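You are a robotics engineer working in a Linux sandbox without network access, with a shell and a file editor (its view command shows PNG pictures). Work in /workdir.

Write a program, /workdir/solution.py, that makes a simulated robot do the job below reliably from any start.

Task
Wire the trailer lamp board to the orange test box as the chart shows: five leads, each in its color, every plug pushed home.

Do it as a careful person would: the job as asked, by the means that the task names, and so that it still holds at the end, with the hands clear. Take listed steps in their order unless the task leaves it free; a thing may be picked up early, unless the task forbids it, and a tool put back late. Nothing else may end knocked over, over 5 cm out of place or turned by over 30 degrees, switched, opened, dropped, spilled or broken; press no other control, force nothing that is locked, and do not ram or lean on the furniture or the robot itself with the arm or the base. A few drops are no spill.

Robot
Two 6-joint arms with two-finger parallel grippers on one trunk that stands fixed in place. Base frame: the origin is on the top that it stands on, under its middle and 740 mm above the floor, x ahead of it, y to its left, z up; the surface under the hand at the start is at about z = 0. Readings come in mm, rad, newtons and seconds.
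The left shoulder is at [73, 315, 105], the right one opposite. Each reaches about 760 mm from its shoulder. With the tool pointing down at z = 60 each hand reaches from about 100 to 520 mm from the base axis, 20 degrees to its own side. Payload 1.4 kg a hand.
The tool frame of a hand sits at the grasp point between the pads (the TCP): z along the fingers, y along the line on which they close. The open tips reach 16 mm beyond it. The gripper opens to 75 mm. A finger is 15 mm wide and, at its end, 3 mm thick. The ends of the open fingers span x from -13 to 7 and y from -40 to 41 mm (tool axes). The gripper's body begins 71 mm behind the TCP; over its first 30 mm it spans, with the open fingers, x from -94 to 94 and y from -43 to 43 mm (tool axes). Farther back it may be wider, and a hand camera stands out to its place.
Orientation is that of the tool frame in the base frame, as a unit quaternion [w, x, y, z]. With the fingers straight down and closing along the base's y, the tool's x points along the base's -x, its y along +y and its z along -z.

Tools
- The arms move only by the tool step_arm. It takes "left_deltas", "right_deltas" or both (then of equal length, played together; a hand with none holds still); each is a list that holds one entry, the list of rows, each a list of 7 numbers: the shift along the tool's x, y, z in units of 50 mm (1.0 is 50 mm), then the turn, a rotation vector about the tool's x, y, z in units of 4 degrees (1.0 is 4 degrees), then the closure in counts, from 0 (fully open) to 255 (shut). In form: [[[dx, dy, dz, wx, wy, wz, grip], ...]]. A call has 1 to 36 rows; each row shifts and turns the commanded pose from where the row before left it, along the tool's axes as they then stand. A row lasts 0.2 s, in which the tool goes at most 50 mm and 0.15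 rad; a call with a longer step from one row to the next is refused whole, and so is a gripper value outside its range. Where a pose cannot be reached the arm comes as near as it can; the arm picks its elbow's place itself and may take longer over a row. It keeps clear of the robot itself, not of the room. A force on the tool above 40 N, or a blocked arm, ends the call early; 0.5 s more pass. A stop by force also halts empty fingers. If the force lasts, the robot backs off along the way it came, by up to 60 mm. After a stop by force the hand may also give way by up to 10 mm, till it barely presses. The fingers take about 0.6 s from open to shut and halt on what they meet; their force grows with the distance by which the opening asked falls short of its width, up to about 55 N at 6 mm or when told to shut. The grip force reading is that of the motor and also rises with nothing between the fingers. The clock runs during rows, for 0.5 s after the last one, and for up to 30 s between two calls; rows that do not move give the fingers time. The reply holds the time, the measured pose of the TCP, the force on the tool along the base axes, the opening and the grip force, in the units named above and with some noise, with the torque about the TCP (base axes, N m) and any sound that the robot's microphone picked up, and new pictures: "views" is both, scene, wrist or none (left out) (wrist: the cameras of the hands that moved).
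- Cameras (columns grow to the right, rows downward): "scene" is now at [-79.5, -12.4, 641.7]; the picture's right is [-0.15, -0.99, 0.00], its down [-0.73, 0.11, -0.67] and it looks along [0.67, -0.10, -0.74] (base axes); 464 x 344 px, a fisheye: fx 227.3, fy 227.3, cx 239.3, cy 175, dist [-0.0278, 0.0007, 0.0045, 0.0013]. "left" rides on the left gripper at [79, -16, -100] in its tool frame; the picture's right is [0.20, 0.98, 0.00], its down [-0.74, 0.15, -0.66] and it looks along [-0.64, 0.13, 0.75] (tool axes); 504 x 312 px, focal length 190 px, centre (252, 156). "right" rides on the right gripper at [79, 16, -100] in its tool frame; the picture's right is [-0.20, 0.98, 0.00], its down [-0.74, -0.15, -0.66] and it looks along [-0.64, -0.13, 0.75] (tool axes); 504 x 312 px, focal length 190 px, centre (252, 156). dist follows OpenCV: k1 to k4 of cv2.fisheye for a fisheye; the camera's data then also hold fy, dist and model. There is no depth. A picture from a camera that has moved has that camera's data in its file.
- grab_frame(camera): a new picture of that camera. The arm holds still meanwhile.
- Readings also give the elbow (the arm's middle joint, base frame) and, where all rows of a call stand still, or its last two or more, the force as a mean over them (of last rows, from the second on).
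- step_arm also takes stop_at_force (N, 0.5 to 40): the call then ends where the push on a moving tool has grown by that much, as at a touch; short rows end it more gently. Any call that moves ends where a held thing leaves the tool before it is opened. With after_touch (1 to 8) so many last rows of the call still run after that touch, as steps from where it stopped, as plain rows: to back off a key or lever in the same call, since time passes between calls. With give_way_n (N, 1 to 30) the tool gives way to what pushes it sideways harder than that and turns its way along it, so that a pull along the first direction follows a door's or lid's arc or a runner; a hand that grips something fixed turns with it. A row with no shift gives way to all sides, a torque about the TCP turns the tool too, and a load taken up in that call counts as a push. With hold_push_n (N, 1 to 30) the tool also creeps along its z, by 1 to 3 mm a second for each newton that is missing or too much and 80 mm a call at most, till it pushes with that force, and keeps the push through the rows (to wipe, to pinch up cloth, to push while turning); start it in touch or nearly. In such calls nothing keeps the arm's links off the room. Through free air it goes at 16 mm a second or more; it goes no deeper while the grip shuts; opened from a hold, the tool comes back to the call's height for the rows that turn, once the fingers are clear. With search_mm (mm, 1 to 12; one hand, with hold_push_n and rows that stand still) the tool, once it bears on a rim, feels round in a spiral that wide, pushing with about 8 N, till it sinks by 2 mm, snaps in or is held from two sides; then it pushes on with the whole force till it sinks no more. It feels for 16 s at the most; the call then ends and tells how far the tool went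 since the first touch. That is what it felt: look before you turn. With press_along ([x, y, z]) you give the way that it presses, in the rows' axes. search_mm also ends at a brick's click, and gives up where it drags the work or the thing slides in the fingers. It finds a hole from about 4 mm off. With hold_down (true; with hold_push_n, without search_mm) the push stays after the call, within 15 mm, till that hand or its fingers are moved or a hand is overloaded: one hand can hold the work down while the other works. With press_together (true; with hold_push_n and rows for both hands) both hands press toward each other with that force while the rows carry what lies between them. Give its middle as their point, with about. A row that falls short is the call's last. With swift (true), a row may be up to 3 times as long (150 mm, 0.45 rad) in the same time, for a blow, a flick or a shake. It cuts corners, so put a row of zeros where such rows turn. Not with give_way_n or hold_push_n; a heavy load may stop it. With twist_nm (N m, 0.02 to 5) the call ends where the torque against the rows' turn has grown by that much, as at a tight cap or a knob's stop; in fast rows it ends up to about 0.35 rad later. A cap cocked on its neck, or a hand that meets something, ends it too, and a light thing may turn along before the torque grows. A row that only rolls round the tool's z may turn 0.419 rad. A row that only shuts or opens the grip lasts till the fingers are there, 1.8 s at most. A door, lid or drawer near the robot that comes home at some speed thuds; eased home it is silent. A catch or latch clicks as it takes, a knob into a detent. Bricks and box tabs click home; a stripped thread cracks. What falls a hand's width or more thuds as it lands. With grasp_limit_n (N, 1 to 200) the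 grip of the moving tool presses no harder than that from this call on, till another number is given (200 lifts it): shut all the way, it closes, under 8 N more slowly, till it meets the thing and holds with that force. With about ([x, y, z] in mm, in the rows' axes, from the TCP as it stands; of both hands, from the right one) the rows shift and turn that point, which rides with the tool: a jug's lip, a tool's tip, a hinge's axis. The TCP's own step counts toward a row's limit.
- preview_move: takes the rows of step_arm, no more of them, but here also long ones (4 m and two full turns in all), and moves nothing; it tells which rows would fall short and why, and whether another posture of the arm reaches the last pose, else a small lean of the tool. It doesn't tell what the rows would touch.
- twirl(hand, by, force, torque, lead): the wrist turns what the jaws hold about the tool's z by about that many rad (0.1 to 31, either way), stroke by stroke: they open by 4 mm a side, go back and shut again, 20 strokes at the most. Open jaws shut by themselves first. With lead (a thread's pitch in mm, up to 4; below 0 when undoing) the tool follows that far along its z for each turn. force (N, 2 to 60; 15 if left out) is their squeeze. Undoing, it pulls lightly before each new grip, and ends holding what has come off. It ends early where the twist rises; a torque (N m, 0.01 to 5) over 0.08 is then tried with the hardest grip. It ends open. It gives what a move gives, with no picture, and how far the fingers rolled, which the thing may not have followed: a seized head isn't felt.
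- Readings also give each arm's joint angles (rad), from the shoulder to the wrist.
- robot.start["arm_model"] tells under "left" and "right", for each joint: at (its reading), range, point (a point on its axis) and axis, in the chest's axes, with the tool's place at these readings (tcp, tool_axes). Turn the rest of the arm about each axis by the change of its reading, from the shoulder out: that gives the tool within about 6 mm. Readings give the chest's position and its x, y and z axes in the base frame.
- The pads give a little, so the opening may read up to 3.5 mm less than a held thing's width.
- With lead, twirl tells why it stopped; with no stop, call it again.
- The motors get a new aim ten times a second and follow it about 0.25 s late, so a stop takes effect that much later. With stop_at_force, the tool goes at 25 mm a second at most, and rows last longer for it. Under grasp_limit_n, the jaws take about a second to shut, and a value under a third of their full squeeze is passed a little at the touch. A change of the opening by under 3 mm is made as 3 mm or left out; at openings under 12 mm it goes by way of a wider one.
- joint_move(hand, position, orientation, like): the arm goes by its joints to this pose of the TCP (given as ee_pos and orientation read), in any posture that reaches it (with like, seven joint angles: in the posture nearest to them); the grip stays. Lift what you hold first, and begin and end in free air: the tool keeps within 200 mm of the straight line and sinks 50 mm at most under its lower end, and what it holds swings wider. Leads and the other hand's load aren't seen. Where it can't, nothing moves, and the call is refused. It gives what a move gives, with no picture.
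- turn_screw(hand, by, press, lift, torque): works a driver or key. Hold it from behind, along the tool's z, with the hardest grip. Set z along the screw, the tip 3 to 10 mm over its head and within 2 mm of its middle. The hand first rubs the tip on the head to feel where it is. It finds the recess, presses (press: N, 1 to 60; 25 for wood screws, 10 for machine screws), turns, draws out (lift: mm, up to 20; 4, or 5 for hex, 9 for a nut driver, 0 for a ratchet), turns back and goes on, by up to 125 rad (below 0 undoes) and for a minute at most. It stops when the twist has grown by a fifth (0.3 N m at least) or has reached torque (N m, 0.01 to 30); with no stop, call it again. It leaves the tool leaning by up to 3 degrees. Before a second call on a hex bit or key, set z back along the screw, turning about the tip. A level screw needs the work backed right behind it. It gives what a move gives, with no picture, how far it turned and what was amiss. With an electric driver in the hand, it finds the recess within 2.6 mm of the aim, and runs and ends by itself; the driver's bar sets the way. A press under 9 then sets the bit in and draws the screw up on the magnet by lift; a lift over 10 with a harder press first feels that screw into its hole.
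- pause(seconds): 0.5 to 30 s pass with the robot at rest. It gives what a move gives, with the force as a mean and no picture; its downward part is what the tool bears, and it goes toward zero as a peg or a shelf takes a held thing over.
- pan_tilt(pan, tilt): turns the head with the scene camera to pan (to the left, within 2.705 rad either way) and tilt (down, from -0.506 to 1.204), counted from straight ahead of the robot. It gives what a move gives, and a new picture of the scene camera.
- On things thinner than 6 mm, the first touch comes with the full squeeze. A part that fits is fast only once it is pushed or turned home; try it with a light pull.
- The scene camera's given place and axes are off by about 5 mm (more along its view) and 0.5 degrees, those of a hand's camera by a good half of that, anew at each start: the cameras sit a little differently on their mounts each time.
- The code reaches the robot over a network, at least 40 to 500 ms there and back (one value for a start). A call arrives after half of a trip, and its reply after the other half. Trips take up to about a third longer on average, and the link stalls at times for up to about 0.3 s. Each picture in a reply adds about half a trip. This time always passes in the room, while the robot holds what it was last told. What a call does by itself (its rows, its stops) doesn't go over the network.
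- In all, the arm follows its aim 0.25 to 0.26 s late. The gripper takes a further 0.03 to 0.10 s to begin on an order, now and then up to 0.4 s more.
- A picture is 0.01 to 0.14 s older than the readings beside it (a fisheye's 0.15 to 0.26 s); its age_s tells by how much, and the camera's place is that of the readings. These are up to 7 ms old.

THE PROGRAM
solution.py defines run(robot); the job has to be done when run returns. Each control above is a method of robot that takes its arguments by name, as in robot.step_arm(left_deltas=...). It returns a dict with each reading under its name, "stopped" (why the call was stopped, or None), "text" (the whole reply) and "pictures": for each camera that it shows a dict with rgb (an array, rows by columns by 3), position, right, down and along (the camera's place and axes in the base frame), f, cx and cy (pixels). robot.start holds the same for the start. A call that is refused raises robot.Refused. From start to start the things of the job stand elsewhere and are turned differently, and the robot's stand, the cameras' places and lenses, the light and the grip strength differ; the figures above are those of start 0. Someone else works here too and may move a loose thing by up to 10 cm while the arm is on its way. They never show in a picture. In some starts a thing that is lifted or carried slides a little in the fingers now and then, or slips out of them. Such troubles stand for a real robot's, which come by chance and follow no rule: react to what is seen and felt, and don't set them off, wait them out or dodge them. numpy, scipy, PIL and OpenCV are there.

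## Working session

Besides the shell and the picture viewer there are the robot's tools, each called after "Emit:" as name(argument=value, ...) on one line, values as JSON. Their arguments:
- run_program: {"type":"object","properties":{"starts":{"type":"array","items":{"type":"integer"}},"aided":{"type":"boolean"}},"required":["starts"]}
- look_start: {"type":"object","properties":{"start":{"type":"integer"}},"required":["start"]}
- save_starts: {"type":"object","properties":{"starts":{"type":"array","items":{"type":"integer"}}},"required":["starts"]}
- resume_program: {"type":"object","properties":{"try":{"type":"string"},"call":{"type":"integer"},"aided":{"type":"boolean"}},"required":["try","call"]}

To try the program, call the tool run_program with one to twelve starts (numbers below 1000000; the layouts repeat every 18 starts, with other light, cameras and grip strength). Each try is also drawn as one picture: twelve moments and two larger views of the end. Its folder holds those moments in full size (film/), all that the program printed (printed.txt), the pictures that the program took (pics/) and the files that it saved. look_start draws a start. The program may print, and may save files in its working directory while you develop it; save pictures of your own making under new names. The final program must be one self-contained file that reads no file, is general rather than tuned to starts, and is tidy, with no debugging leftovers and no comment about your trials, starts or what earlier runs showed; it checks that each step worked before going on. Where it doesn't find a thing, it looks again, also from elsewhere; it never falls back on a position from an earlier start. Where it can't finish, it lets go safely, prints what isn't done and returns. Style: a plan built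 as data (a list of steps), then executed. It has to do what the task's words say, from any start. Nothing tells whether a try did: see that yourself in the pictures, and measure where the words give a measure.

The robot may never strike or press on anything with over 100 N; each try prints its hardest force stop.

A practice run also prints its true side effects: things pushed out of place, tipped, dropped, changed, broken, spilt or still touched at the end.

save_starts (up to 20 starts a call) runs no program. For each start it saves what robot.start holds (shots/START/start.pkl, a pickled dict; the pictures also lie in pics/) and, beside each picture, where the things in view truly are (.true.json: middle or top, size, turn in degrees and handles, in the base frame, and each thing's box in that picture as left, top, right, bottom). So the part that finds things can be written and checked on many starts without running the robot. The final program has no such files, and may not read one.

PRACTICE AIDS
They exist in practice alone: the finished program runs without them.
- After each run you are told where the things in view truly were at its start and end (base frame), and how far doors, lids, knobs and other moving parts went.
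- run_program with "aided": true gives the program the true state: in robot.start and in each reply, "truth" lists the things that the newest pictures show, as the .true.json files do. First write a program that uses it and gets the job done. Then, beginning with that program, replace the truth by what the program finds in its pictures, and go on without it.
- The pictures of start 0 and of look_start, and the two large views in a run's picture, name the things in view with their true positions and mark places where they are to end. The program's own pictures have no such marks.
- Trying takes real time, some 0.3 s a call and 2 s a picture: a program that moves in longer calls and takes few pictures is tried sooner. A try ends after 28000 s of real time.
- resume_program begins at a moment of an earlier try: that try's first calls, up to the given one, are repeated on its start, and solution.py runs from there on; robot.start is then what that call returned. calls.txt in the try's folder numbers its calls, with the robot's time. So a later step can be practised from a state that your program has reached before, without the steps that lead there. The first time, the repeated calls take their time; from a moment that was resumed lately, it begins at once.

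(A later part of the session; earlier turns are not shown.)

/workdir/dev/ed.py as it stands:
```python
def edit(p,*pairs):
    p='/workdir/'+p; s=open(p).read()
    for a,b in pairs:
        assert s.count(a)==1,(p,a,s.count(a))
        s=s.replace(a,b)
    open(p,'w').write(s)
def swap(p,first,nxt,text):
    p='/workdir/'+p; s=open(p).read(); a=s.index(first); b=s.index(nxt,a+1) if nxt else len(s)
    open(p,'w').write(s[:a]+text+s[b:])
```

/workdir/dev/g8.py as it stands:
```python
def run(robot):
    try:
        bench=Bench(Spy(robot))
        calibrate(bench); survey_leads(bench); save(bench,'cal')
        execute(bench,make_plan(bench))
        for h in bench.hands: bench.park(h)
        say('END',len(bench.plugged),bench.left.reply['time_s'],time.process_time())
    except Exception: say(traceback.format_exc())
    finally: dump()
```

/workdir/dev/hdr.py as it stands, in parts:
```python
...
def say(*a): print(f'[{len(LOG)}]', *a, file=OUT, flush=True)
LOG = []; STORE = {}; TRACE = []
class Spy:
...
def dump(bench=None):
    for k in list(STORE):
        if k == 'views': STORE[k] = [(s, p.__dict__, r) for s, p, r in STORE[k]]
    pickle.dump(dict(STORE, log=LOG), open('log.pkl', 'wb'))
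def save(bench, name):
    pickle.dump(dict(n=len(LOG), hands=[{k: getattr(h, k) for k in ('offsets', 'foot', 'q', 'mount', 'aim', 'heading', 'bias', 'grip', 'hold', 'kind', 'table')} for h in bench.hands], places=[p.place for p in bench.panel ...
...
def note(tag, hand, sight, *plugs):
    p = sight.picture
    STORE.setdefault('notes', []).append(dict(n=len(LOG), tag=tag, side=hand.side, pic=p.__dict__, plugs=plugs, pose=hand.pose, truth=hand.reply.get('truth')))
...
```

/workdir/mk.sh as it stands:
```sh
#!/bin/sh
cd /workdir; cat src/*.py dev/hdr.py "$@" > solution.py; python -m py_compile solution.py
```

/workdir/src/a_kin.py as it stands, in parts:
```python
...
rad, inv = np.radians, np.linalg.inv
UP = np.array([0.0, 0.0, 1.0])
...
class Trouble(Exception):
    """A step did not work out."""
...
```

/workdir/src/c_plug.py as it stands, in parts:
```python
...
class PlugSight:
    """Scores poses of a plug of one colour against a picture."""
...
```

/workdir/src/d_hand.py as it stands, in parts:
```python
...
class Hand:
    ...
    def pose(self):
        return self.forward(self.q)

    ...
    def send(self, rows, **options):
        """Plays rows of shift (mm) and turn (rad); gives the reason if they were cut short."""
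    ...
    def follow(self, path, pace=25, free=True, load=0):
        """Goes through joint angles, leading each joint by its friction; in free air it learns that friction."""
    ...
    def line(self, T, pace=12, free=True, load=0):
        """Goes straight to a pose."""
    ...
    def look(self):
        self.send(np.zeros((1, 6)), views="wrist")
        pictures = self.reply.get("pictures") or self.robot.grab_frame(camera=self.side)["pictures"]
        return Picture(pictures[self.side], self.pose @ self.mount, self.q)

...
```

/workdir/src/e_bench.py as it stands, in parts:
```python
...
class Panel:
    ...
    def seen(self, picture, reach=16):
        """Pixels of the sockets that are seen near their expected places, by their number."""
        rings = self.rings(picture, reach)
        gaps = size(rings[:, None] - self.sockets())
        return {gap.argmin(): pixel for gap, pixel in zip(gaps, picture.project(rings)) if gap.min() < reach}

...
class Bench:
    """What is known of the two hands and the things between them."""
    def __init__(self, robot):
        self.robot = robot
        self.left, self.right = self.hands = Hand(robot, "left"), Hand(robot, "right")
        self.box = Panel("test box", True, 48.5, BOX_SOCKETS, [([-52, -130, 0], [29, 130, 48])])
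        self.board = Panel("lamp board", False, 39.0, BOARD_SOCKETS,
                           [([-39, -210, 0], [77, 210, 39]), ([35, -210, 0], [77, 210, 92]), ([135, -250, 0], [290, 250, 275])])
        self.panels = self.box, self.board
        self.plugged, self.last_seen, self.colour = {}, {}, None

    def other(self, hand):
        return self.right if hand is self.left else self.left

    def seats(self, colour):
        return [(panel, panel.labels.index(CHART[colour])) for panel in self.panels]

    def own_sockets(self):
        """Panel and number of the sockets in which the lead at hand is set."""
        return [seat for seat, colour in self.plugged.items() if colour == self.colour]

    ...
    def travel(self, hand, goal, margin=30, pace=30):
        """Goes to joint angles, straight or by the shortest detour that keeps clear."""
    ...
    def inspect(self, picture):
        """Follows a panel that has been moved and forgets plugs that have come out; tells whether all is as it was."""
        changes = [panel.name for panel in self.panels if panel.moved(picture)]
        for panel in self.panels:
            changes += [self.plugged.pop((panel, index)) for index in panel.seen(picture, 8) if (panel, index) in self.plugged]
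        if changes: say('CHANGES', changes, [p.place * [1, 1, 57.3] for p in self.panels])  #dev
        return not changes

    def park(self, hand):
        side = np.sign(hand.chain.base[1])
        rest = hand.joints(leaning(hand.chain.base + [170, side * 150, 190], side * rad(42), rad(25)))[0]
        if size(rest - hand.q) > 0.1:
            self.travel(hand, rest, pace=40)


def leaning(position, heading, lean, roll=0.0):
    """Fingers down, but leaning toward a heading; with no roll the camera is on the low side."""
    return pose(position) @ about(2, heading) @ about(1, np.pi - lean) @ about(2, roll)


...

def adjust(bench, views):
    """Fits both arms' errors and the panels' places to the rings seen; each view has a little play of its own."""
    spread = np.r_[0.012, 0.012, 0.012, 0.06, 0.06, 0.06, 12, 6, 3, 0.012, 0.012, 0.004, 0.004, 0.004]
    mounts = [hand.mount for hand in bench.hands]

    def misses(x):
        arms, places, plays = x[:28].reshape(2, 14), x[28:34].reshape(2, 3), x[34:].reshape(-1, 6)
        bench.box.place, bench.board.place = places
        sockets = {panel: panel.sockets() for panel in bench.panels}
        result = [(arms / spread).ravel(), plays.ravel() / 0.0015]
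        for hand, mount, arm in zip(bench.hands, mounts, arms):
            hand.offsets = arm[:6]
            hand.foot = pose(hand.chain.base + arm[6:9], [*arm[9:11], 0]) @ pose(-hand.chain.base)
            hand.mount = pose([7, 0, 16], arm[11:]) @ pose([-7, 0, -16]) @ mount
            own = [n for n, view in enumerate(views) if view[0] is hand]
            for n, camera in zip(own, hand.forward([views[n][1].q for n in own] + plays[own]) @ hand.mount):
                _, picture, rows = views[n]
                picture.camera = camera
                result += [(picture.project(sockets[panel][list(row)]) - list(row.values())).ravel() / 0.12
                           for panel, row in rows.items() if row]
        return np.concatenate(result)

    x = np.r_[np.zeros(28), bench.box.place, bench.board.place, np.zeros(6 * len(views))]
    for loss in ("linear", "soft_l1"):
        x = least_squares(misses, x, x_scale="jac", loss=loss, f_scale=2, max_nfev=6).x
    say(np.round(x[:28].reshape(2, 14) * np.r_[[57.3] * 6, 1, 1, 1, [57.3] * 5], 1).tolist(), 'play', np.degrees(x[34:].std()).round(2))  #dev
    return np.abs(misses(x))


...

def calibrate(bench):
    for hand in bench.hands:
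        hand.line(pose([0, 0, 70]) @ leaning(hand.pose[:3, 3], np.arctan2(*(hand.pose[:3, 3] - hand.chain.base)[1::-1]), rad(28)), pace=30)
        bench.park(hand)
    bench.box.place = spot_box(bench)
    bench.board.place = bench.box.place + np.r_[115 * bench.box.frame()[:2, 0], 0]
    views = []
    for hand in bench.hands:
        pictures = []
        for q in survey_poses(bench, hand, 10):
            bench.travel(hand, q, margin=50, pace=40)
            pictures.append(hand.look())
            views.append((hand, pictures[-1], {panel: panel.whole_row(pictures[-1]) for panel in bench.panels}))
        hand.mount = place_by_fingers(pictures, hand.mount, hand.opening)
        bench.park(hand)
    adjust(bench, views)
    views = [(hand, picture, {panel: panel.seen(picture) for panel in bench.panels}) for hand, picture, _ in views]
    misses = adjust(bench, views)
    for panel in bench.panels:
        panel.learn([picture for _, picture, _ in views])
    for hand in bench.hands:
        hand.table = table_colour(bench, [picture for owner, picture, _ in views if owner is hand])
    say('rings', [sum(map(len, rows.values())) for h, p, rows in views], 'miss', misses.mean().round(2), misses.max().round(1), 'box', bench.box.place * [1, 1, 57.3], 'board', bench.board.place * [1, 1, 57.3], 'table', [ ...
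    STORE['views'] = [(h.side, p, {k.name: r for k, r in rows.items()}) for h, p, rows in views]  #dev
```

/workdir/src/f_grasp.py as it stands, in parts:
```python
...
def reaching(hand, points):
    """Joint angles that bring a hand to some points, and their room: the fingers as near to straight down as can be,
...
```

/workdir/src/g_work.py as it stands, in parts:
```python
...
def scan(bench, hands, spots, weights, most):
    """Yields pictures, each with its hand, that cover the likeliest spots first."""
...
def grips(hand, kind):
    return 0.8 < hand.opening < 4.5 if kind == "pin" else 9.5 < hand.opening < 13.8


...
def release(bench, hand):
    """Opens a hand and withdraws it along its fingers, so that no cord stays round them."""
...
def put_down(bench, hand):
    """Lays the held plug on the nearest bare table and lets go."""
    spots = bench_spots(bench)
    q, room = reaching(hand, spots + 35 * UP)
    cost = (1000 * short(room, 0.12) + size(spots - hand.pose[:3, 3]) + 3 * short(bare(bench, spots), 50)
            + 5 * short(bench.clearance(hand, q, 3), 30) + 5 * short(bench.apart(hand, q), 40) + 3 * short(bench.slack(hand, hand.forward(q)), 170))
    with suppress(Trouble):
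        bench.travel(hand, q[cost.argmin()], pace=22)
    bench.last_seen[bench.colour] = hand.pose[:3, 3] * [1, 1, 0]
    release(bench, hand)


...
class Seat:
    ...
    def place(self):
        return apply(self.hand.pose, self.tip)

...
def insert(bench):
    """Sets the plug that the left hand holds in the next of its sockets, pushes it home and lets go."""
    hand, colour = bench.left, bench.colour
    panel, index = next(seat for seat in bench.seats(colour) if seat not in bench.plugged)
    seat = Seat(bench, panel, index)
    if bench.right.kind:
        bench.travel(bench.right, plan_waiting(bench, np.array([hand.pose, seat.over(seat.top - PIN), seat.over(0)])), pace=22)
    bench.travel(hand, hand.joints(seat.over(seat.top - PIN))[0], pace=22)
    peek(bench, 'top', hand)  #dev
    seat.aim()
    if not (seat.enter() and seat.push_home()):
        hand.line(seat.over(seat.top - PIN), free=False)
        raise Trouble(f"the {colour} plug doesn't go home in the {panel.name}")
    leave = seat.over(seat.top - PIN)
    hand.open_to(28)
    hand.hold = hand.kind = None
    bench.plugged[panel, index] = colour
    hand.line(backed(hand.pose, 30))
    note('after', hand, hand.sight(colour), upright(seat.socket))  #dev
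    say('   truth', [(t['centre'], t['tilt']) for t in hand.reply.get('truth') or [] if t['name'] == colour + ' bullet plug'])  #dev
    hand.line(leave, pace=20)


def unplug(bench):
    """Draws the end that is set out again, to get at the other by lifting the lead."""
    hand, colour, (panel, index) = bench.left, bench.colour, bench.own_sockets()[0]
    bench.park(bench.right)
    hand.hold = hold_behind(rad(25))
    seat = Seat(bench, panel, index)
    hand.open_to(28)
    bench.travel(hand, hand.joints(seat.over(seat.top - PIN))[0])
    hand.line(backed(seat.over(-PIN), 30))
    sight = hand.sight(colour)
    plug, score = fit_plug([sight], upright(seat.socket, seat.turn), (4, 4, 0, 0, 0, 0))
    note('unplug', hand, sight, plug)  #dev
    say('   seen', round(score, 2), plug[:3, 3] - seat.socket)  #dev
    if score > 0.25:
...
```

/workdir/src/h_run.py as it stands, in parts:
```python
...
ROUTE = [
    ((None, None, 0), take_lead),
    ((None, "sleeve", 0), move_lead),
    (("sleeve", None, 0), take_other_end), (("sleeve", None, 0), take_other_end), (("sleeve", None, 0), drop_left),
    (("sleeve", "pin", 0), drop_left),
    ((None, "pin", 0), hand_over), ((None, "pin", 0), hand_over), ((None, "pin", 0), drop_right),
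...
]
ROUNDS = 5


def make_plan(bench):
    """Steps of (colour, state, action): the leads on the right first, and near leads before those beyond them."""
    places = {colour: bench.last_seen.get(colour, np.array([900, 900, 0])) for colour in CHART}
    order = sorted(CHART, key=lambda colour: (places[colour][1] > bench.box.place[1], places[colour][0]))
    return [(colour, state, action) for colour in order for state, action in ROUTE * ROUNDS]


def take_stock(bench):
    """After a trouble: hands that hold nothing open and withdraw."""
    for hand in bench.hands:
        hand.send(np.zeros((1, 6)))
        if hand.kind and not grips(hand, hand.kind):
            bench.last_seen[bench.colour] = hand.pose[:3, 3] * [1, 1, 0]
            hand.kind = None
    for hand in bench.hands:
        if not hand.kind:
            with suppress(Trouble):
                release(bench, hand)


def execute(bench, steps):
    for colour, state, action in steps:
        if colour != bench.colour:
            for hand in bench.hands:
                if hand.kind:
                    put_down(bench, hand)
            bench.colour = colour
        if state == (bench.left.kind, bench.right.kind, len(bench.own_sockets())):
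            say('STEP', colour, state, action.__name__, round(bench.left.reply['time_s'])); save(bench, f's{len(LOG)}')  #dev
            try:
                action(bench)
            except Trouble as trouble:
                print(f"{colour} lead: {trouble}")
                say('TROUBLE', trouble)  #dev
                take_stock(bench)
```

```bash
cd /workdir && python - <<'EOF'
exec(open('/workdir/dev/ed.py').read())
edit('src/e_bench.py',
("""        self.plugged, self.last_seen, self.colour = {}, {}, None
""","""        self.plugged, self.last_seen, self.colour = {}, {}, None

    @property
    def state(self):
        \"\"\"How the left and the right hand hold the lead at hand and how many of its ends are set; None till the panels are known.\"\"\"
        return None if self.box.pattern is None else (self.left.kind, self.right.kind, len(self.own_sockets()))
"""),
("""def calibrate(bench):
    for hand in bench.hands:
        hand.line(pose([0, 0, 70]) @ leaning(hand.pose[:3, 3], np.arctan2(*(hand.pose[:3, 3] - hand.chain.base)[1::-1]), rad(28)), pace=30)
        bench.park(hand)
""","""def calibrate(bench):
    \"\"\"Finds the panels, and by their sockets the errors of both arms and their cameras.\"\"\"
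    bench.box.place = bench.board.place = None
    for hand in bench.hands:
        hand.offsets, hand.foot = np.zeros(6), np.eye(4)
        hand.follow(reaching(hand, hand.pose[:3, 3] * [1, 1, 0] + 190 * UP)[0], pace=30)
        bench.park(hand)
"""),
("""            bench.travel(hand, q, margin=50, pace=40)
""","""            with suppress(Trouble):
                bench.travel(hand, q, margin=50, pace=40)
"""),
("""    adjust(bench, views)
    views = [(hand, picture, {panel: panel.seen(picture) for panel in bench.panels}) for hand, picture, _ in views]
    misses = adjust(bench, views)
""","""    first = adjust(bench, views)
    views = [(hand, picture, {panel: panel.seen(picture) for panel in bench.panels}) for hand, picture, _ in views]
    misses = adjust(bench, views)
    counts = [sum(len(rows[panel]) for owner, _, rows in views if owner is hand) for hand in bench.hands for panel in bench.panels]
    say('fit', first.mean().round(2), counts)  #dev
    if max(first.mean(), misses.mean()) > 1 or min(counts) < 5:
        raise Trouble("the pictures of the sockets don't agree")
"""))
edit('src/g_work.py',
("""    hand.line(leave, pace=20)
""","""    hand.line(leave, pace=20)
    bench.inspect(hand.look())


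def check_wiring(bench):
    \"\"\"Looks over all sockets once more.\"\"\"
    sockets = np.vstack([panel.sockets() for panel in bench.panels])
    for _, picture in scan(bench, [bench.left], sockets, np.ones(len(sockets)), 3):
        bench.inspect(picture)
        note('check', bench.left, PlugSight(picture, 'blue', bench.left.table))  #dev


def withdraw(bench):
    for hand in bench.hands:
        bench.park(hand)
"""))
swap('src/h_run.py','ROUNDS = 5',None,'''ROUNDS = 5
IDLE = (None, None, 0)
PREPARATION = [(None, None, calibrate)] * 3 + [(None, IDLE, survey_leads)]


def make_plan(bench):
    """Steps of (colour, state, action): the leads on the right first, near leads before those beyond them; then a check,
    and all that again for what is still missing."""
    places = {colour: bench.last_seen.get(colour, np.array([900, 900, 0])) for colour in CHART}
    order = sorted(CHART, key=lambda colour: (places[colour][1] > bench.box.place[1], places[colour][0]))
    wiring = [(colour, state, action) for colour in order for state, action in ROUTE * ROUNDS]
    return wiring + [(None, IDLE, check_wiring)] + wiring + [(None, IDLE, withdraw)] * 3


def take_stock(bench):
    """After a trouble: hands that hold nothing open and withdraw."""
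    for hand in bench.hands:
        hand.send(np.zeros((1, 6)))
        if hand.kind and not grips(hand, hand.kind):
            bench.last_seen[bench.colour] = hand.pose[:3, 3] * [1, 1, 0]
            hand.kind = None
    for hand in bench.hands:
        if not hand.kind:
            with suppress(Trouble):
                release(bench, hand)


def execute(bench, steps):
    for colour, state, action in steps:
        try:
            if colour != bench.colour:
                for hand in bench.hands:
                    if hand.kind:
                        put_down(bench, hand)
                bench.colour = colour
            if state == bench.state:
                say('STEP', colour, state, action.__name__, round(bench.left.reply['time_s'])); save(bench, f's{len(LOG)}')  #dev
                action(bench)
        except (Trouble, bench.robot.Refused, ValueError, IndexError) as trouble:
            print(f"{action.__name__}: {trouble}")
            say('TROUBLE', trouble, '' if isinstance(trouble, Trouble) else traceback.format_exc())  #dev
            take_stock(bench)


def run(robot):
    bench = Bench(robot)
    execute(bench, PREPARATION)
    save(bench, 'cal')  #dev
    if bench.state:
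        execute(bench, make_plan(bench))
    missing = [f"the {colour} plug in {CHART[colour]} of the {panel.name}"
               for colour in CHART for panel, index in bench.seats(colour) if (panel, index) not in bench.plugged]
    print("Not done: " + "; ".join(missing) if missing else "All five leads are wired.")
    say('END', len(bench.plugged), bench.left.reply['time_s'], round(time.process_time()))  #dev
''')
open('dev/g8.py','w').write('''job = run
def run(robot):
    try: job(Spy(robot))
    except Exception: say(traceback.format_exc())
    finally: dump()
''')
EOF
./mk.sh dev/g8.py; df -h /workdir | tail -1; du -sh runs
```

```text
/dev/vda        252G  4.0G   78G   5% /
2.6G	runs
```

Emit:
run_program(starts=[6,7,8,9,10,11,12,13,14,15,16,17], aided=true)

```text
start 6: the program ran to its end; ended at 3487 s after 1519 calls; force stops 0; side effects: none; picture: runs/026_start6/film.png
truly, at the start (base frame, mm): white test lead middle [381.0, 650.0, 3.0]; brown test lead middle [509.0, -203.0, 2.0]; brown bullet plug middle [390.0, -155.0, 7.0], turned 75.0 degrees; brown bullet plug middle [382.0, -186.0, 6.0], turned 75.0 degrees; yellow test lead middle [377.0, 601.0, 4.0]; green test lead middle [453.0, -285.0, 2.0]; green bullet plug middle [337.0, -231.0, 6.0], turned 72.0 degrees; green bullet plug middle [327.0, -261.0, 6.0], turned 72.0 degrees; blue test lead middle [579.0, 517.0, 2.0]; blue bullet plug middle [467.0, 456.0, 7.0], turned 126.0 degrees; blue bullet plug middle [485.0, 430.0, 7.0], turned 126.0 degrees; trailer lamp board middle [415.0, 131.0, 46.0], turned -91.0 degrees; five way test box middle [270.0, 140.0, 24.0], turned -90.0 degrees; wiring chart middle [612.0, 158.0, 133.0], turned -89.0 degrees
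truly, at the end (base frame, mm): white test lead middle [365.0, 201.0, 40.0]; brown test lead middle [320.0, 105.0, 69.0]; yellow test lead middle [356.0, 183.0, 81.0]; green test lead middle [363.0, 29.0, 59.0]; blue test lead middle [357.0, 122.0, 87.0]; five way test box middle [270.0, 140.0, 24.0], turned -90.0 degrees; trailer lamp board middle [415.0, 131.0, 46.0], turned -91.0 degrees
insert: the right arm was stopped: out of reach
insert: the right arm finds no free way
insert: the right arm finds no free way
insert: the right arm finds no free way
insert: the right arm finds no free way
insert: the right arm finds no free way
insert: the right arm finds no free way
insert: the right arm finds no free way
insert: the right arm finds no free way
take_other_end: the white plug is no longer where it was seen
take_other_end: the right hand missed the white plug
insert: the right arm finds no free way
insert: the right arm finds no free way
take_other_end: no yellow plug is seen where it can be taken
take_other_end: the right hand missed the yellow plug
insert: something holds the left hand back
take_other_end: no blue plug is seen where it can be taken
take_other_end: no blue plug is seen where it can be taken
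take_other_end: no blue plug is seen where it can be taken
take_other_end: no blue plug is seen where it can be taken
take_lead: no white plug is seen where it can be taken
take_lead: no white plug is seen where it can be taken
take_lead: the white plug is no longer where it was seen
take_lead: no white plug is seen where it can be taken
take_lead: the white plug is no longer where it was seen
Not done: the white plug in GROUND of the test box; the white plug in GROUND of the lamp board

start 7: the program ran to its end; ended at 2034 s after 913 calls; force stops 0; side effects: none; picture: runs/026_start7/film.png
truly, at the start (base frame, mm): white test lead middle [333.0, 531.0, 6.0]; white bullet plug middle [207.0, 506.0, 6.0], turned -80.0 degrees; brown test lead middle [507.0, -360.0, 2.0]; brown bullet plug middle [386.0, -317.0, 7.0], turned 77.0 degrees; brown bullet plug middle [379.0, -348.0, 6.0], turned 77.0 degrees; yellow test lead middle [405.0, 557.0, 2.0]; yellow bullet plug middle [288.0, 504.0, 7.0], turned 107.0 degrees; green test lead middle [432.0, -492.0, 1.0]; green bullet plug middle [315.0, -441.0, 6.0], turned 73.0 degrees; green bullet plug middle [306.0, -472.0, 6.0], turned 73.0 degrees; blue test lead middle [491.0, 468.0, 2.0]; blue bullet plug middle [364.0, 454.0, 7.0], turned 103.0 degrees; blue bullet plug middle [371.0, 423.0, 7.0], turned 103.0 degrees; trailer lamp board middle [360.0, 40.0, 46.0], turned -90.0 degrees; wiring chart middle [550.0, 35.0, 133.0], turned -88.0 degrees; five way test box middle [220.0, 40.0, 24.0], turned -90.0 degrees
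truly, at the end (base frame, mm): white test lead middle [248.0, 37.0, 87.0]; white bullet plug middle [232.0, 140.0, 60.0], turned -92.0 degrees; white bullet plug middle [342.0, 41.0, 51.0], turned 63.0 degrees; brown test lead middle [342.0, 39.0, 82.0]; brown bullet plug middle [232.0, 90.0, 60.0], turned 139.0 degrees; brown bullet plug middle [342.0, -30.0, 51.0], turned -174.0 degrees; yellow test lead middle [288.0, 68.0, 80.0]; yellow bullet plug middle [341.0, 190.0, 51.0], turned -96.0 degrees; yellow bullet plug middle [232.0, 40.0, 60.0], turned 18.0 degrees; green test lead middle [334.0, -22.0, 90.0]; green bullet plug middle [232.0, -10.0, 60.0], turned 133.0 degrees; green bullet plug middle [342.0, -109.0, 51.0], turned -129.0 degrees; blue test lead middle [276.0, 41.0, 90.0]; blue bullet plug middle [232.0, -60.0, 60.0], turned -27.0 degrees; blue bullet plug middle [341.0, 111.0, 51.0], turned -174.0 degrees; five way test box middle [220.0, 40.0, 24.0], turned -90.0 degrees
take_other_end: the right hand missed the green plug
hand_over: the brown plug has turned in the right hand
insert: the right arm finds no free way
take_other_end: no yellow plug is seen where it can be taken
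take_other_end: no yellow plug is seen where it can be taken
All five leads are wired.

start 8: the program ran to its end; ended at 3220 s after 1378 calls; force stops 0; side effects: none; picture: runs/026_start8/film.png
truly, at the start (base frame, mm): white test lead middle [558.0, 712.0, 2.0]; white bullet plug middle [431.0, 708.0, 7.0], turned 99.0 degrees; white bullet plug middle [436.0, 676.0, 6.0], turned 99.0 degrees; brown test lead middle [376.0, -87.0, 2.0]; yellow test lead middle [409.0, 522.0, 2.0]; yellow bullet plug middle [299.0, 583.0, 7.0], turned 62.0 degrees; yellow bullet plug middle [284.0, 554.0, 7.0], turned 62.0 degrees; green test lead middle [514.0, -409.0, -9.0]; green bullet plug middle [403.0, -351.0, 6.0], turned 67.0 degrees; green bullet plug middle [390.0, -380.0, 7.0], turned 67.0 degrees; blue test lead middle [541.0, 429.0, 2.0]; trailer lamp board middle [410.0, 140.0, 46.0], turned -90.0 degrees
truly, at the end (base frame, mm): white test lead middle [289.0, 163.0, 78.0]; white bullet plug middle [344.0, 153.0, 51.0], turned -68.0 degrees; brown test lead middle [298.0, 128.0, 78.0]; brown bullet plug middle [328.0, 85.0, 51.0], turned -6.0 degrees; yellow test lead middle [330.0, 177.0, 75.0]; yellow bullet plug middle [379.0, 299.0, 51.0], turned -91.0 degrees; green test lead middle [297.0, 12.0, 63.0]; green bullet plug middle [309.0, 8.0, 51.0], turned 41.0 degrees; blue test lead middle [320.0, 107.0, 79.0]; blue bullet plug middle [361.0, 221.0, 51.0], turned -97.0 degrees; five way test box middle [251.0, 143.0, 24.0], turned -100.0 degrees; trailer lamp board middle [362.0, 149.0, 46.0], turned -103.0 degrees
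take_lead: the right arm was stopped: stopped in row 14 (right hand): the held thing left the tool; the commanded pose is now the measured one
hand_over: the brown plug has turned in the right hand
hand_over: the brown plug has turned in the right hand
insert: things on the bench have changed
insert: the blue plug doesn't go home in the lamp board
take_lead: something holds the left hand back
insert: the right arm finds no free way
insert: the right arm finds no free way
insert: the right arm finds no free way
insert: the right arm finds no free way
take_other_end: the right hand missed the white plug
take_other_end: the right hand missed the white plug
insert: the right arm finds no free way
insert: the right arm finds no free way
insert: the right arm finds no free way
insert: the right arm finds no free way
insert: the right arm finds no free way
insert: the right arm finds no free way
insert: the right arm finds no free way
insert: the right arm finds no free way
insert: the right arm finds no free way
insert: the right arm finds no free way
All five leads are wired.

start 9: the program ran to its end; ended at 3608 s after 1547 calls; force stops 2, the hardest at 40 N; side effects: none; picture: runs/026_start9/film.png
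truly, at the start (base frame, mm): white test lead middle [399.0, 651.0, 2.0]; white bullet plug middle [305.0, 608.0, 7.0], turned 84.0 degrees; brown test lead middle [629.0, -215.0, 2.0]; brown bullet plug middle [502.0, -219.0, 7.0], turned 99.0 degrees; brown bullet plug middle [507.0, -251.0, 6.0], turned 99.0 degrees; yellow test lead middle [524.0, 613.0, 2.0]; yellow bullet plug middle [397.0, 627.0, 7.0], turned 91.0 degrees; yellow bullet plug middle [397.0, 595.0, 6.0], turned 91.0 degrees; green test lead middle [443.0, -316.0, 2.0]; green bullet plug middle [322.0, -362.0, 7.0], turned 124.0 degrees; green bullet plug middle [340.0, -389.0, 6.0], turned 124.0 degrees; blue test lead middle [473.0, 423.0, 2.0]; blue bullet plug middle [357.0, 476.0, 7.0], turned 73.0 degrees; blue bullet plug middle [347.0, 446.0, 7.0], turned 73.0 degrees; trailer lamp board middle [419.0, 141.0, 46.0], turned -91.0 degrees; wiring chart middle [600.0, 109.0, 133.0], turned -89.0 degrees
truly, at the end (base frame, mm): white test lead middle [364.0, 182.0, 68.0]; white bullet plug middle [401.0, 141.0, 51.0], turned 82.0 degrees; brown test lead middle [316.0, 100.0, 66.0]; brown bullet plug middle [400.0, 72.0, 51.0], turned -127.0 degrees; yellow test lead middle [349.0, 176.0, 63.0]; green test lead middle [339.0, 5.0, 53.0]; green bullet plug middle [399.0, -9.0, 51.0], turned 159.0 degrees; blue test lead middle [378.0, 103.0, 80.0]; blue bullet plug middle [282.0, 40.0, 61.0], turned 99.0 degrees; five way test box middle [270.0, 140.0, 24.0], turned -90.0 degrees; trailer lamp board middle [419.0, 141.0, 46.0], turned -91.0 degrees
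insert: the right arm finds no free way
insert: the right arm finds no free way
insert: the right arm finds no free way
insert: the right arm finds no free way
insert: the right arm finds no free way
insert: the right arm finds no free way
take_other_end: the right hand missed the white plug
take_other_end: the right hand missed the white plug
take_other_end: the white plug is no longer where it was seen
take_lead: the right hand missed the white plug
insert: something holds the left hand back
insert: something holds the left hand back
take_loose_end: no yellow plug is seen where it can be taken
take_other_end: the right hand missed the yellow plug
take_other_end: the right hand missed the yellow plug
insert: the white plug doesn't go home in the lamp board
All five leads are wired.

start 10: the program ran to its end; ended at 3634 s after 1608 calls; force stops 1, the hardest at 172 N; side effects: tw white lead is still touched; picture: runs/026_start10/film.png
truly, at the start (base frame, mm): brown test lead middle [522.0, -44.0, 2.0]; brown bullet plug middle [404.0, -93.0, 7.0], turned 120.0 degrees; brown bullet plug middle [420.0, -121.0, 7.0], turned 120.0 degrees; yellow test lead middle [504.0, 705.0, 2.0]; yellow bullet plug middle [377.0, 721.0, 7.0], turned 90.0 degrees; yellow bullet plug middle [377.0, 689.0, 7.0], turned 90.0 degrees; green test lead middle [400.0, -259.0, 2.0]; green bullet plug middle [286.0, -201.0, 7.0], turned 70.0 degrees; green bullet plug middle [275.0, -231.0, 6.0], turned 70.0 degrees; blue test lead middle [471.0, 602.0, 2.0]; blue bullet plug middle [346.0, 630.0, 7.0], turned 84.0 degrees; blue bullet plug middle [343.0, 598.0, 7.0], turned 84.0 degrees; five way test box middle [270.0, 240.0, 24.0], turned -90.0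 degrees
truly, at the end (base frame, mm): white test lead middle [206.0, 413.0, 213.0]; white bullet plug middle [178.0, 392.0, 97.0], turned 10.0 degrees; white bullet plug middle [250.0, 448.0, 152.0], turned -58.0 degrees; brown test lead middle [390.0, 264.0, 63.0]; brown bullet plug middle [396.0, 167.0, 51.0], turned -39.0 degrees; brown bullet plug middle [282.0, 290.0, 60.0], turned 137.0 degrees; yellow test lead middle [191.0, 116.0, 13.0]; yellow bullet plug middle [211.0, 71.0, 7.0], turned -131.0 degrees; yellow bullet plug middle [256.0, 99.0, 7.0], turned 72.0 degrees; green test lead middle [331.0, 86.0, 55.0]; green bullet plug middle [282.0, 190.0, 60.0], turned -21.0 degrees; blue test lead middle [365.0, -29.0, 9.0]; blue bullet plug middle [287.0, 32.0, 15.0], turned 35.0 degrees; blue bullet plug middle [241.0, -62.0, 7.0], turned 88.0 degrees; five way test box middle [270.0, 240.0, 24.0], turned -90.0 degrees; trailer lamp board middle [418.0, 236.0, 46.0], turned -93.0 degrees
take_other_end: the right hand missed the brown plug
insert: the right arm finds no free way
take_other_end: the white plug is no longer where it was seen
take_other_end: the right hand missed the white plug
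insert: the right arm finds no free way
insert: the right arm was stopped: out of reach
insert: the right arm finds no free way
insert: the right arm finds no free way
insert: the right arm finds no free way
insert: the right arm finds no free way
insert: the right arm finds no free way
insert: the right arm finds no free way
take_other_end: the right hand missed the blue plug
take_other_end: the right hand missed the blue plug
take_lead: the right hand missed the blue plug
take_lead: the right hand missed the blue plug
take_lead: the right hand missed the blue plug
take_lead: the right hand missed the blue plug
take_other_end: no yellow plug is seen where it can be taken
take_other_end: no yellow plug is seen where it can be taken
take_other_end: no yellow plug is seen where it can be taken
take_lead: the right hand missed the yellow plug
take_lead: the right hand missed the yellow plug
take_lead: the right hand missed the yellow plug
insert: the right arm finds no free way
insert: the right arm finds no free way
insert: the right arm finds no free way
insert: the right arm was stopped: out of reach
drop_left: the left arm was stopped: stopped in row 21 (left hand): the force on the tool passed its limit at 172 N (the readings are from after the stop); the commanded pose is now the measured one
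hand_over: the white plug slipped out of the right hand
take_lead: the white plug is no longer where it was seen
take_lead: no white plug is seen where it can be taken
take_lead: something holds the right hand back
take_lead: something holds the right hand back
take_lead: something holds the right hand back
take_lead: something holds the right hand back
take_lead: something holds the right hand back
take_lead: something holds the right hand back
take_lead: something holds the right hand back
take_lead: something holds the left hand back
take_lead: something holds the right hand back
take_lead: something holds the right hand back
Not done: the white plug in GROUND of the test box; the white plug in GROUND of the lamp board; the yellow plug in LEFT of the test box; the yellow plug in LEFT of the lamp board; the blue plug in BACKUP of the test box; the blue plug in BACKUP of the lamp board

start 11: the program ran to its end; ended at 2794 s after 1139 calls; force stops 0; side effects: none; picture: runs/026_start11/film.png
truly, at the start (base frame, mm): white test lead middle [463.0, 633.0, 2.0]; white bullet plug middle [337.0, 656.0, 7.0], turned 87.0 degrees; brown test lead middle [412.0, -237.0, 2.0]; brown bullet plug middle [288.0, -266.0, 7.0], turned 111.0 degrees; brown bullet plug middle [299.0, -296.0, 7.0], turned 111.0 degrees; yellow test lead middle [405.0, 475.0, 2.0]; yellow bullet plug middle [293.0, 447.0, 7.0], turned 87.0 degrees; yellow bullet plug middle [291.0, 415.0, 7.0], turned 87.0 degrees; green test lead middle [376.0, -441.0, 2.0]; green bullet plug middle [260.0, -387.0, 7.0], turned 72.0 degrees; blue test lead middle [514.0, 431.0, 2.0]; blue bullet plug middle [386.0, 442.0, 7.0], turned 92.0 degrees; blue bullet plug middle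 [388.0, 410.0, 7.0], turned 92.0 degrees; trailer lamp board middle [413.0, 98.0, 46.0], turned -90.0 degrees; five way test box middle [270.0, 90.0, 24.0], turned -90.0 degrees; wiring chart middle [594.0, 103.0, 133.0], turned -91.0 degrees
truly, at the end (base frame, mm): white test lead middle [282.0, 118.0, 84.0]; white bullet plug middle [395.0, 98.0, 51.0], turned -148.0 degrees; white bullet plug middle [282.0, 190.0, 60.0], turned -145.0 degrees; brown test lead middle [374.0, 104.0, 73.0]; brown bullet plug middle [395.0, 28.0, 51.0], turned -162.0 degrees; brown bullet plug middle [282.0, 140.0, 60.0], turned 135.0 degrees; yellow test lead middle [342.0, 115.0, 84.0]; yellow bullet plug middle [396.0, 248.0, 51.0], turned -121.0 degrees; yellow bullet plug middle [282.0, 90.0, 60.0], turned 161.0 degrees; green test lead middle [369.0, -12.0, 64.0]; green bullet plug middle [394.0, -52.0, 51.0], turned 144.0 degrees; green bullet plug middle [282.0, 40.0, 60.0], turned 110.0 degrees; blue test lead middle [369.0, 56.0, 79.0]; five way test box middle [270.0, 90.0, 24.0], turned -90.0 degrees; trailer lamp board middle [413.0, 98.0, 46.0], turned -90.0 degrees
move_lead: the right arm was stopped: out of reach
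take_other_end: no green plug is seen where it can be taken
take_other_end: no green plug is seen where it can be taken
take_lead: the right hand missed the brown plug
hand_over: the brown plug has turned in the right hand
take_other_end: the right hand missed the yellow plug
insert: the right arm finds no free way
insert: the right arm finds no free way
insert: the right arm finds no free way
insert: the right arm finds no free way
All five leads are wired.

start 12: the program ran to its end; ended at 2022 s after 845 calls; force stops 0; side effects: none; picture: runs/026_start12/film.png
truly, at the start (base frame, mm): white test lead middle [376.0, 665.0, 2.0]; white bullet plug middle [256.0, 708.0, 7.0], turned 78.0 degrees; white bullet plug middle [249.0, 677.0, 7.0], turned 78.0 degrees; brown test lead middle [443.0, -287.0, 2.0]; brown bullet plug middle [353.0, -197.0, 7.0], turned 52.0 degrees; brown bullet plug middle [333.0, -223.0, 7.0], turned 52.0 degrees; yellow test lead middle [430.0, 553.0, 3.0]; yellow bullet plug middle [300.0, 535.0, 6.0], turned 106.0 degrees; yellow bullet plug middle [317.0, 505.0, 6.0], turned 99.0 degrees; green test lead middle [375.0, -229.0, 6.0]; green bullet plug middle [252.0, -202.0, 7.0], turned 86.0 degrees; green bullet plug middle [250.0, -234.0, 6.0], turned 86.0 degrees; blue test lead middle [469.0, 557.0, 5.0]; blue bullet plug middle [352.0, 619.0, 6.0], turned 70.0 degrees; blue bullet plug middle [346.0, 578.0, 7.0], turned 71.0 degrees; trailer lamp board middle [409.0, 138.0, 46.0], turned -90.0 degrees
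truly, at the end (base frame, mm): white test lead middle [320.0, 144.0, 87.0]; white bullet plug middle [391.0, 139.0, 51.0], turned -52.0 degrees; white bullet plug middle [282.0, 240.0, 60.0], turned 119.0 degrees; brown test lead middle [381.0, 129.0, 67.0]; brown bullet plug middle [390.0, 69.0, 51.0], turned -142.0 degrees; brown bullet plug middle [282.0, 190.0, 60.0], turned -18.0 degrees; yellow test lead middle [342.0, 174.0, 81.0]; yellow bullet plug middle [392.0, 288.0, 51.0], turned -100.0 degrees; yellow bullet plug middle [282.0, 140.0, 60.0], turned -15.0 degrees; green test lead middle [381.0, 31.0, 64.0]; green bullet plug middle [282.0, 90.0, 60.0], turned 122.0 degrees; green bullet plug middle [390.0, -11.0, 51.0], turned -144.0 degrees; blue test lead middle [372.0, 105.0, 90.0]; blue bullet plug middle [392.0, 208.0, 51.0], turned -124.0 degrees; blue bullet plug middle [282.0, 40.0, 60.0], turned 74.0 degrees; five way test box middle [270.0, 140.0, 24.0], turned -90.0 degrees
insert: the right arm was stopped: out of reach
take_other_end: no white plug is seen where it can be taken
take_other_end: the right hand missed the blue plug
All five leads are wired.

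start 13: the program ran to its end; ended at 3306 s after 1515 calls; force stops 1, the hardest at 40 N; side effects: none; picture: runs/026_start13/film.png
truly, at the start (base frame, mm): white test lead middle [390.0, 592.0, 2.0]; white bullet plug middle [274.0, 538.0, 7.0], turned 122.0 degrees; white bullet plug middle [291.0, 511.0, 6.0], turned 122.0 degrees; brown test lead middle [469.0, -277.0, 6.0]; brown bullet plug middle [348.0, -289.0, 8.0], turned -96.0 degrees; brown bullet plug middle [344.0, -309.0, 7.0], turned -70.0 degrees; yellow test lead middle [591.0, 488.0, 2.0]; yellow bullet plug middle [491.0, 570.0, 7.0], turned 61.0 degrees; yellow bullet plug middle [476.0, 540.0, 6.0], turned 60.0 degrees; green test lead middle [509.0, -278.0, 4.0]; green bullet plug middle [397.0, -217.0, 6.0], turned 69.0 degrees; green bullet plug middle [386.0, -246.0, 6.0], turned 72.0 degrees; blue test lead middle [594.0, 532.0, 5.0]; trailer lamp board middle [410.0, 90.0, 46.0], turned -90.0 degrees; wiring chart middle [592.0, 55.0, 133.0], turned -92.0 degrees; five way test box middle [270.0, 90.0, 24.0], turned -90.0 degrees
truly, at the end (base frame, mm): white test lead middle [330.0, 106.0, 77.0]; white bullet plug middle [392.0, 90.0, 51.0], turned -46.0 degrees; brown test lead middle [372.0, 115.0, 69.0]; brown bullet plug middle [392.0, 20.0, 51.0], turned -138.0 degrees; yellow test lead middle [340.0, 126.0, 76.0]; green test lead middle [343.0, -44.0, 50.0]; green bullet plug middle [282.0, 40.0, 60.0], turned -22.0 degrees; green bullet plug middle [392.0, -60.0, 51.0], turned 136.0 degrees; blue test lead middle [379.0, 74.0, 69.0]; blue bullet plug middle [392.0, 160.0, 51.0], turned 111.0 degrees; blue bullet plug middle [282.0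, -10.0, 60.0], turned 180.0 degrees; five way test box middle [270.0, 90.0, 24.0], turned -90.0 degrees; trailer lamp board middle [410.0, 90.0, 46.0], turned -90.0 degrees
take_lead: the right hand missed the brown plug
take_other_end: the right hand missed the brown plug
insert: the right arm finds no free way
insert: the right arm finds no free way
insert: the right arm finds no free way
insert: the right arm finds no free way
take_other_end: the right hand missed the white plug
take_other_end: the right hand missed the white plug
insert: the right arm finds no free way
insert: the right arm finds no free way
insert: the right arm finds no free way
insert: the right arm finds no free way
insert: the right arm finds no free way
insert: the right arm finds no free way
take_other_end: no yellow plug is seen where it can be taken
hand_over: the yellow plug has turned in the right hand
take_other_end: no yellow plug is seen where it can be taken
hand_over: the right arm was stopped: stopped in row 8 (right hand): the held thing left the tool; the commanded pose is now the measured one
take_loose_end: the right arm was stopped: out of reach
hand_over: the right arm finds no free way
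take_other_end: no white plug is seen where it can be taken
All five leads are wired.

start 14: the program ran to its end; ended at 2277 s after 967 calls; force stops 1, the hardest at 40 N; side effects: none; picture: runs/026_start14/film.png
truly, at the start (base frame, mm): white test lead middle [337.0, 553.0, 2.0]; brown test lead middle [334.0, -234.0, 2.0]; brown bullet plug middle [217.0, -182.0, 6.0], turned 73.0 degrees; brown bullet plug middle [208.0, -213.0, 7.0], turned 73.0 degrees; yellow test lead middle [354.0, 465.0, 2.0]; green test lead middle [568.0, -222.0, 2.0]; green bullet plug middle [442.0, -244.0, 6.0], turned 107.0 degrees; green bullet plug middle [451.0, -275.0, 7.0], turned 107.0 degrees; blue test lead middle [547.0, 360.0, 2.0]; blue bullet plug middle [423.0, 388.0, 7.0], turned 85.0 degrees; blue bullet plug middle [420.0, 356.0, 7.0], turned 85.0 degrees; trailer lamp board middle [364.0, 97.0, 46.0], turned -89.0 degrees; wiring chart middle [559.0, 93.0, 133.0], turned -91.0 degrees; five way test box middle [220.0, 90.0, 24.0], turned -90.0 degrees
truly, at the end (base frame, mm): white test lead middle [261.0, 101.0, 90.0]; white bullet plug middle [346.0, 97.0, 51.0], turned -172.0 degrees; white bullet plug middle [232.0, 190.0, 62.0], turned -137.0 degrees; brown test lead middle [306.0, 52.0, 59.0]; brown bullet plug middle [232.0, 140.0, 60.0], turned -42.0 degrees; brown bullet plug middle [348.0, 27.0, 51.0], turned 97.0 degrees; yellow test lead middle [296.0, 147.0, 77.0]; yellow bullet plug middle [343.0, 247.0, 51.0], turned -101.0 degrees; green test lead middle [333.0, -11.0, 65.0]; green bullet plug middle [350.0, -53.0, 51.0], turned 100.0 degrees; blue test lead middle [320.0, 61.0, 73.0]; blue bullet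 plug middle [345.0, 166.0, 51.0], turned -126.0 degrees; five way test box middle [220.0, 90.0, 24.0], turned -90.0 degrees; trailer lamp board middle [364.0, 97.0, 46.0], turned -89.0 degrees
take_other_end: the green plug is no longer where it was seen
insert: the right arm finds no free way
insert: the right arm finds no free way
drop_left: the left arm was stopped: out of reach
hand_over: the left arm was stopped: out of reach
hand_over: the left arm was stopped: out of reach
take_other_end: no yellow plug is seen where it can be taken
All five leads are wired.

start 15: the program ran to its end; ended at 2720 s after 1177 calls; force stops 0; side effects: none; picture: runs/026_start15/film.png
truly, at the start (base frame, mm): white test lead middle [574.0, 676.0, 2.0]; white bullet plug middle [446.0, 673.0, 7.0], turned 99.0 degrees; white bullet plug middle [451.0, 641.0, 6.0], turned 99.0 degrees; brown test lead middle [557.0, -179.0, 2.0]; brown bullet plug middle [439.0, -130.0, 7.0], turned 75.0 degrees; brown bullet plug middle [431.0, -161.0, 6.0], turned 75.0 degrees; yellow test lead middle [428.0, 492.0, 2.0]; yellow bullet plug middle [301.0, 505.0, 7.0], turned 91.0 degrees; yellow bullet plug middle [302.0, 473.0, 7.0], turned 91.0 degrees; green test lead middle [447.0, -279.0, 2.0]; green bullet plug middle [326.0, -321.0, 7.0], turned 117.0 degrees; green bullet plug middle [341.0, -350.0, 7.0], turned 117.0 degrees; blue test lead middle [373.0, 563.0, 2.0]; blue bullet plug middle [249.0, 594.0, 6.0], turned 83.0 degrees; blue bullet plug middle [246.0, 563.0, 6.0], turned 83.0 degrees; five way test box middle [270.0, 140.0, 24.0], turned -90.0 degrees
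truly, at the end (base frame, mm): white test lead middle [300.0, 170.0, 80.0]; white bullet plug middle [282.0, 240.0, 60.0], turned -8.0 degrees; white bullet plug middle [395.0, 137.0, 51.0], turned -57.0 degrees; brown test lead middle [386.0, 138.0, 67.0]; brown bullet plug middle [282.0, 190.0, 60.0], turned 119.0 degrees; brown bullet plug middle [393.0, 67.0, 51.0], turned 93.0 degrees; yellow test lead middle [336.0, 166.0, 77.0]; yellow bullet plug middle [398.0, 287.0, 51.0], turned -42.0 degrees; yellow bullet plug middle [282.0, 140.0, 60.0], turned 124.0 degrees; green test lead middle [374.0, 75.0, 68.0]; green bullet plug middle [282.0, 90.0, 60.0], turned 128.0 degrees; green bullet plug middle [391.0, -13.0, 52.0], turned 52.0 degrees; blue test lead middle [376.0, 106.0, 64.0]; blue bullet plug middle [282.0, 40.0, 60.0], turned 14.0 degrees; blue bullet plug middle [396.0, 207.0, 51.0], turned -95.0 degrees; five way test box middle [270.0, 140.0, 24.0], turned -90.0 degrees
take_other_end: the right hand missed the green plug
insert: the right arm was stopped: out of reach
insert: the right arm finds no free way
insert: the right arm was stopped: out of reach
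insert: the right arm finds no free way
insert: the right arm finds no free way
take_other_end: the right hand missed the white plug
insert: the right arm finds no free way
hand_over: the left hand can't reach its goal
hand_over: the left hand can't reach its goal
hand_over: the white plug has turned in the right hand
hand_over: something holds the left hand back
take_loose_end: no white plug is seen where it can be taken
take_other_end: the right hand missed the white plug
All five leads are wired.

start 16: the program ran to its end; ended at 2910 s after 1199 calls; force stops 0; side effects: none; picture: runs/026_start16/film.png
truly, at the start (base frame, mm): white test lead middle [388.0, 790.0, 2.0]; brown test lead middle [562.0, -188.0, 3.0]; brown bullet plug middle [464.0, -106.0, 7.0], turned 57.0 degrees; brown bullet plug middle [446.0, -134.0, 7.0], turned 57.0 degrees; yellow test lead middle [592.0, 573.0, 2.0]; yellow bullet plug middle [467.0, 602.0, 7.0], turned 85.0 degrees; yellow bullet plug middle [464.0, 570.0, 7.0], turned 85.0 degrees; green test lead middle [406.0, -176.0, 2.0]; green bullet plug middle [278.0, -178.0, 7.0], turned 98.0 degrees; green bullet plug middle [283.0, -210.0, 7.0], turned 98.0 degrees; blue test lead middle [365.0, 608.0, 2.0]; trailer lamp board middle [410.0, 240.0, 46.0], turned -90.0 degrees; five way test box middle [270.0, 240.0, 24.0], turned -90.0 degrees; wiring chart middle [592.0, 206.0, 133.0], turned -90.0 degrees
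truly, at the end (base frame, mm): white test lead middle [324.0, 246.0, 80.0]; white bullet plug middle [282.0, 340.0, 60.0], turned -46.0 degrees; white bullet plug middle [392.0, 240.0, 51.0], turned -118.0 degrees; brown test lead middle [329.0, 227.0, 64.0]; brown bullet plug middle [282.0, 290.0, 60.0], turned -36.0 degrees; brown bullet plug middle [392.0, 170.0, 51.0], turned -89.0 degrees; yellow test lead middle [347.0, 279.0, 82.0]; yellow bullet plug middle [282.0, 240.0, 60.0], turned 92.0 degrees; yellow bullet plug middle [392.0, 390.0, 51.0], turned -89.0 degrees; green test lead middle [366.0, 105.0, 67.0]; green bullet plug middle [282.0, 191.0, 60.0], turned 122.0 degrees; green bullet plug middle [392.0, 90.0, 52.0], turned 89.0 degrees; blue test lead middle [363.0, 193.0, 62.0]; blue bullet plug middle [392.0, 310.0, 51.0], turned -85.0 degrees; blue bullet plug middle [282.0, 140.0, 60.0], turned 139.0 degrees; five way test box middle [270.0, 240.0, 24.0], turned -90.0 degrees
insert: the right arm finds no free way
insert: the right arm finds no free way
take_other_end: no blue plug is seen where it can be taken
take_other_end: the right hand missed the white plug
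take_other_end: no yellow plug is seen where it can be taken
take_other_end: no yellow plug is seen where it can be taken
take_lead: no yellow plug is seen where it can be taken
take_other_end: no yellow plug is seen where it can be taken
take_other_end: no yellow plug is seen where it can be taken
take_other_end: no yellow plug is seen where it can be taken
take_other_end: the right hand missed the yellow plug
insert: the right arm finds no free way
insert: the right arm was stopped: out of reach
hand_over: the yellow plug has turned in the right hand
All five leads are wired.

start 17: the program ran to its end; ended at 1974 s after 876 calls; force stops 1, the hardest at 40 N; side effects: none; picture: runs/026_start17/film.png
truly, at the start (base frame, mm): white test lead middle [565.0, 713.0, 2.0]; white bullet plug middle [438.0, 710.0, 7.0], turned 98.0 degrees; white bullet plug middle [442.0, 678.0, 6.0], turned 98.0 degrees; brown test lead middle [405.0, -336.0, 2.0]; brown bullet plug middle [317.0, -243.0, 7.0], turned 53.0 degrees; yellow test lead middle [577.0, 431.0, 2.0]; green test lead middle [500.0, -374.0, 4.0]; green bullet plug middle [373.0, -352.0, 7.0], turned 85.0 degrees; green bullet plug middle [375.0, -400.0, 7.0], turned 98.0 degrees; blue test lead middle [426.0, 599.0, 2.0]; blue bullet plug middle [305.0, 556.0, 7.0], turned 117.0 degrees
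truly, at the end (base frame, mm): white test lead middle [385.0, 177.0, 77.0]; white bullet plug middle [400.0, 148.0, 51.0], turned -27.0 degrees; white bullet plug middle [282.0, 240.0, 60.0], turned -112.0 degrees; brown test lead middle [384.0, 165.0, 63.0]; brown bullet plug middle [404.0, 78.0, 51.0], turned -151.0 degrees; brown bullet plug middle [282.0, 190.0, 60.0], turned 36.0 degrees; yellow test lead middle [358.0, 185.0, 74.0]; yellow bullet plug middle [393.0, 298.0, 51.0], turned -63.0 degrees; yellow bullet plug middle [282.0, 140.0, 60.0], turned 46.0 degrees; green test lead middle [353.0, 32.0, 52.0]; green bullet plug middle [408.0, -1.0, 52.0], turned -180.0 degrees; blue test lead middle [383.0, 112.0, 62.0]; blue bullet plug middle [397.0, 218.0, 52.0], turned -99.0 degrees; five way test box middle [270.0, 140.0, 24.0], turned -90.0 degrees; trailer lamp board middle [418.0, 149.0, 46.0], turned -87.0 degrees
take_other_end: no white plug is seen where it can be taken
take_other_end: no white plug is seen where it can be taken
All five leads are wired.
```

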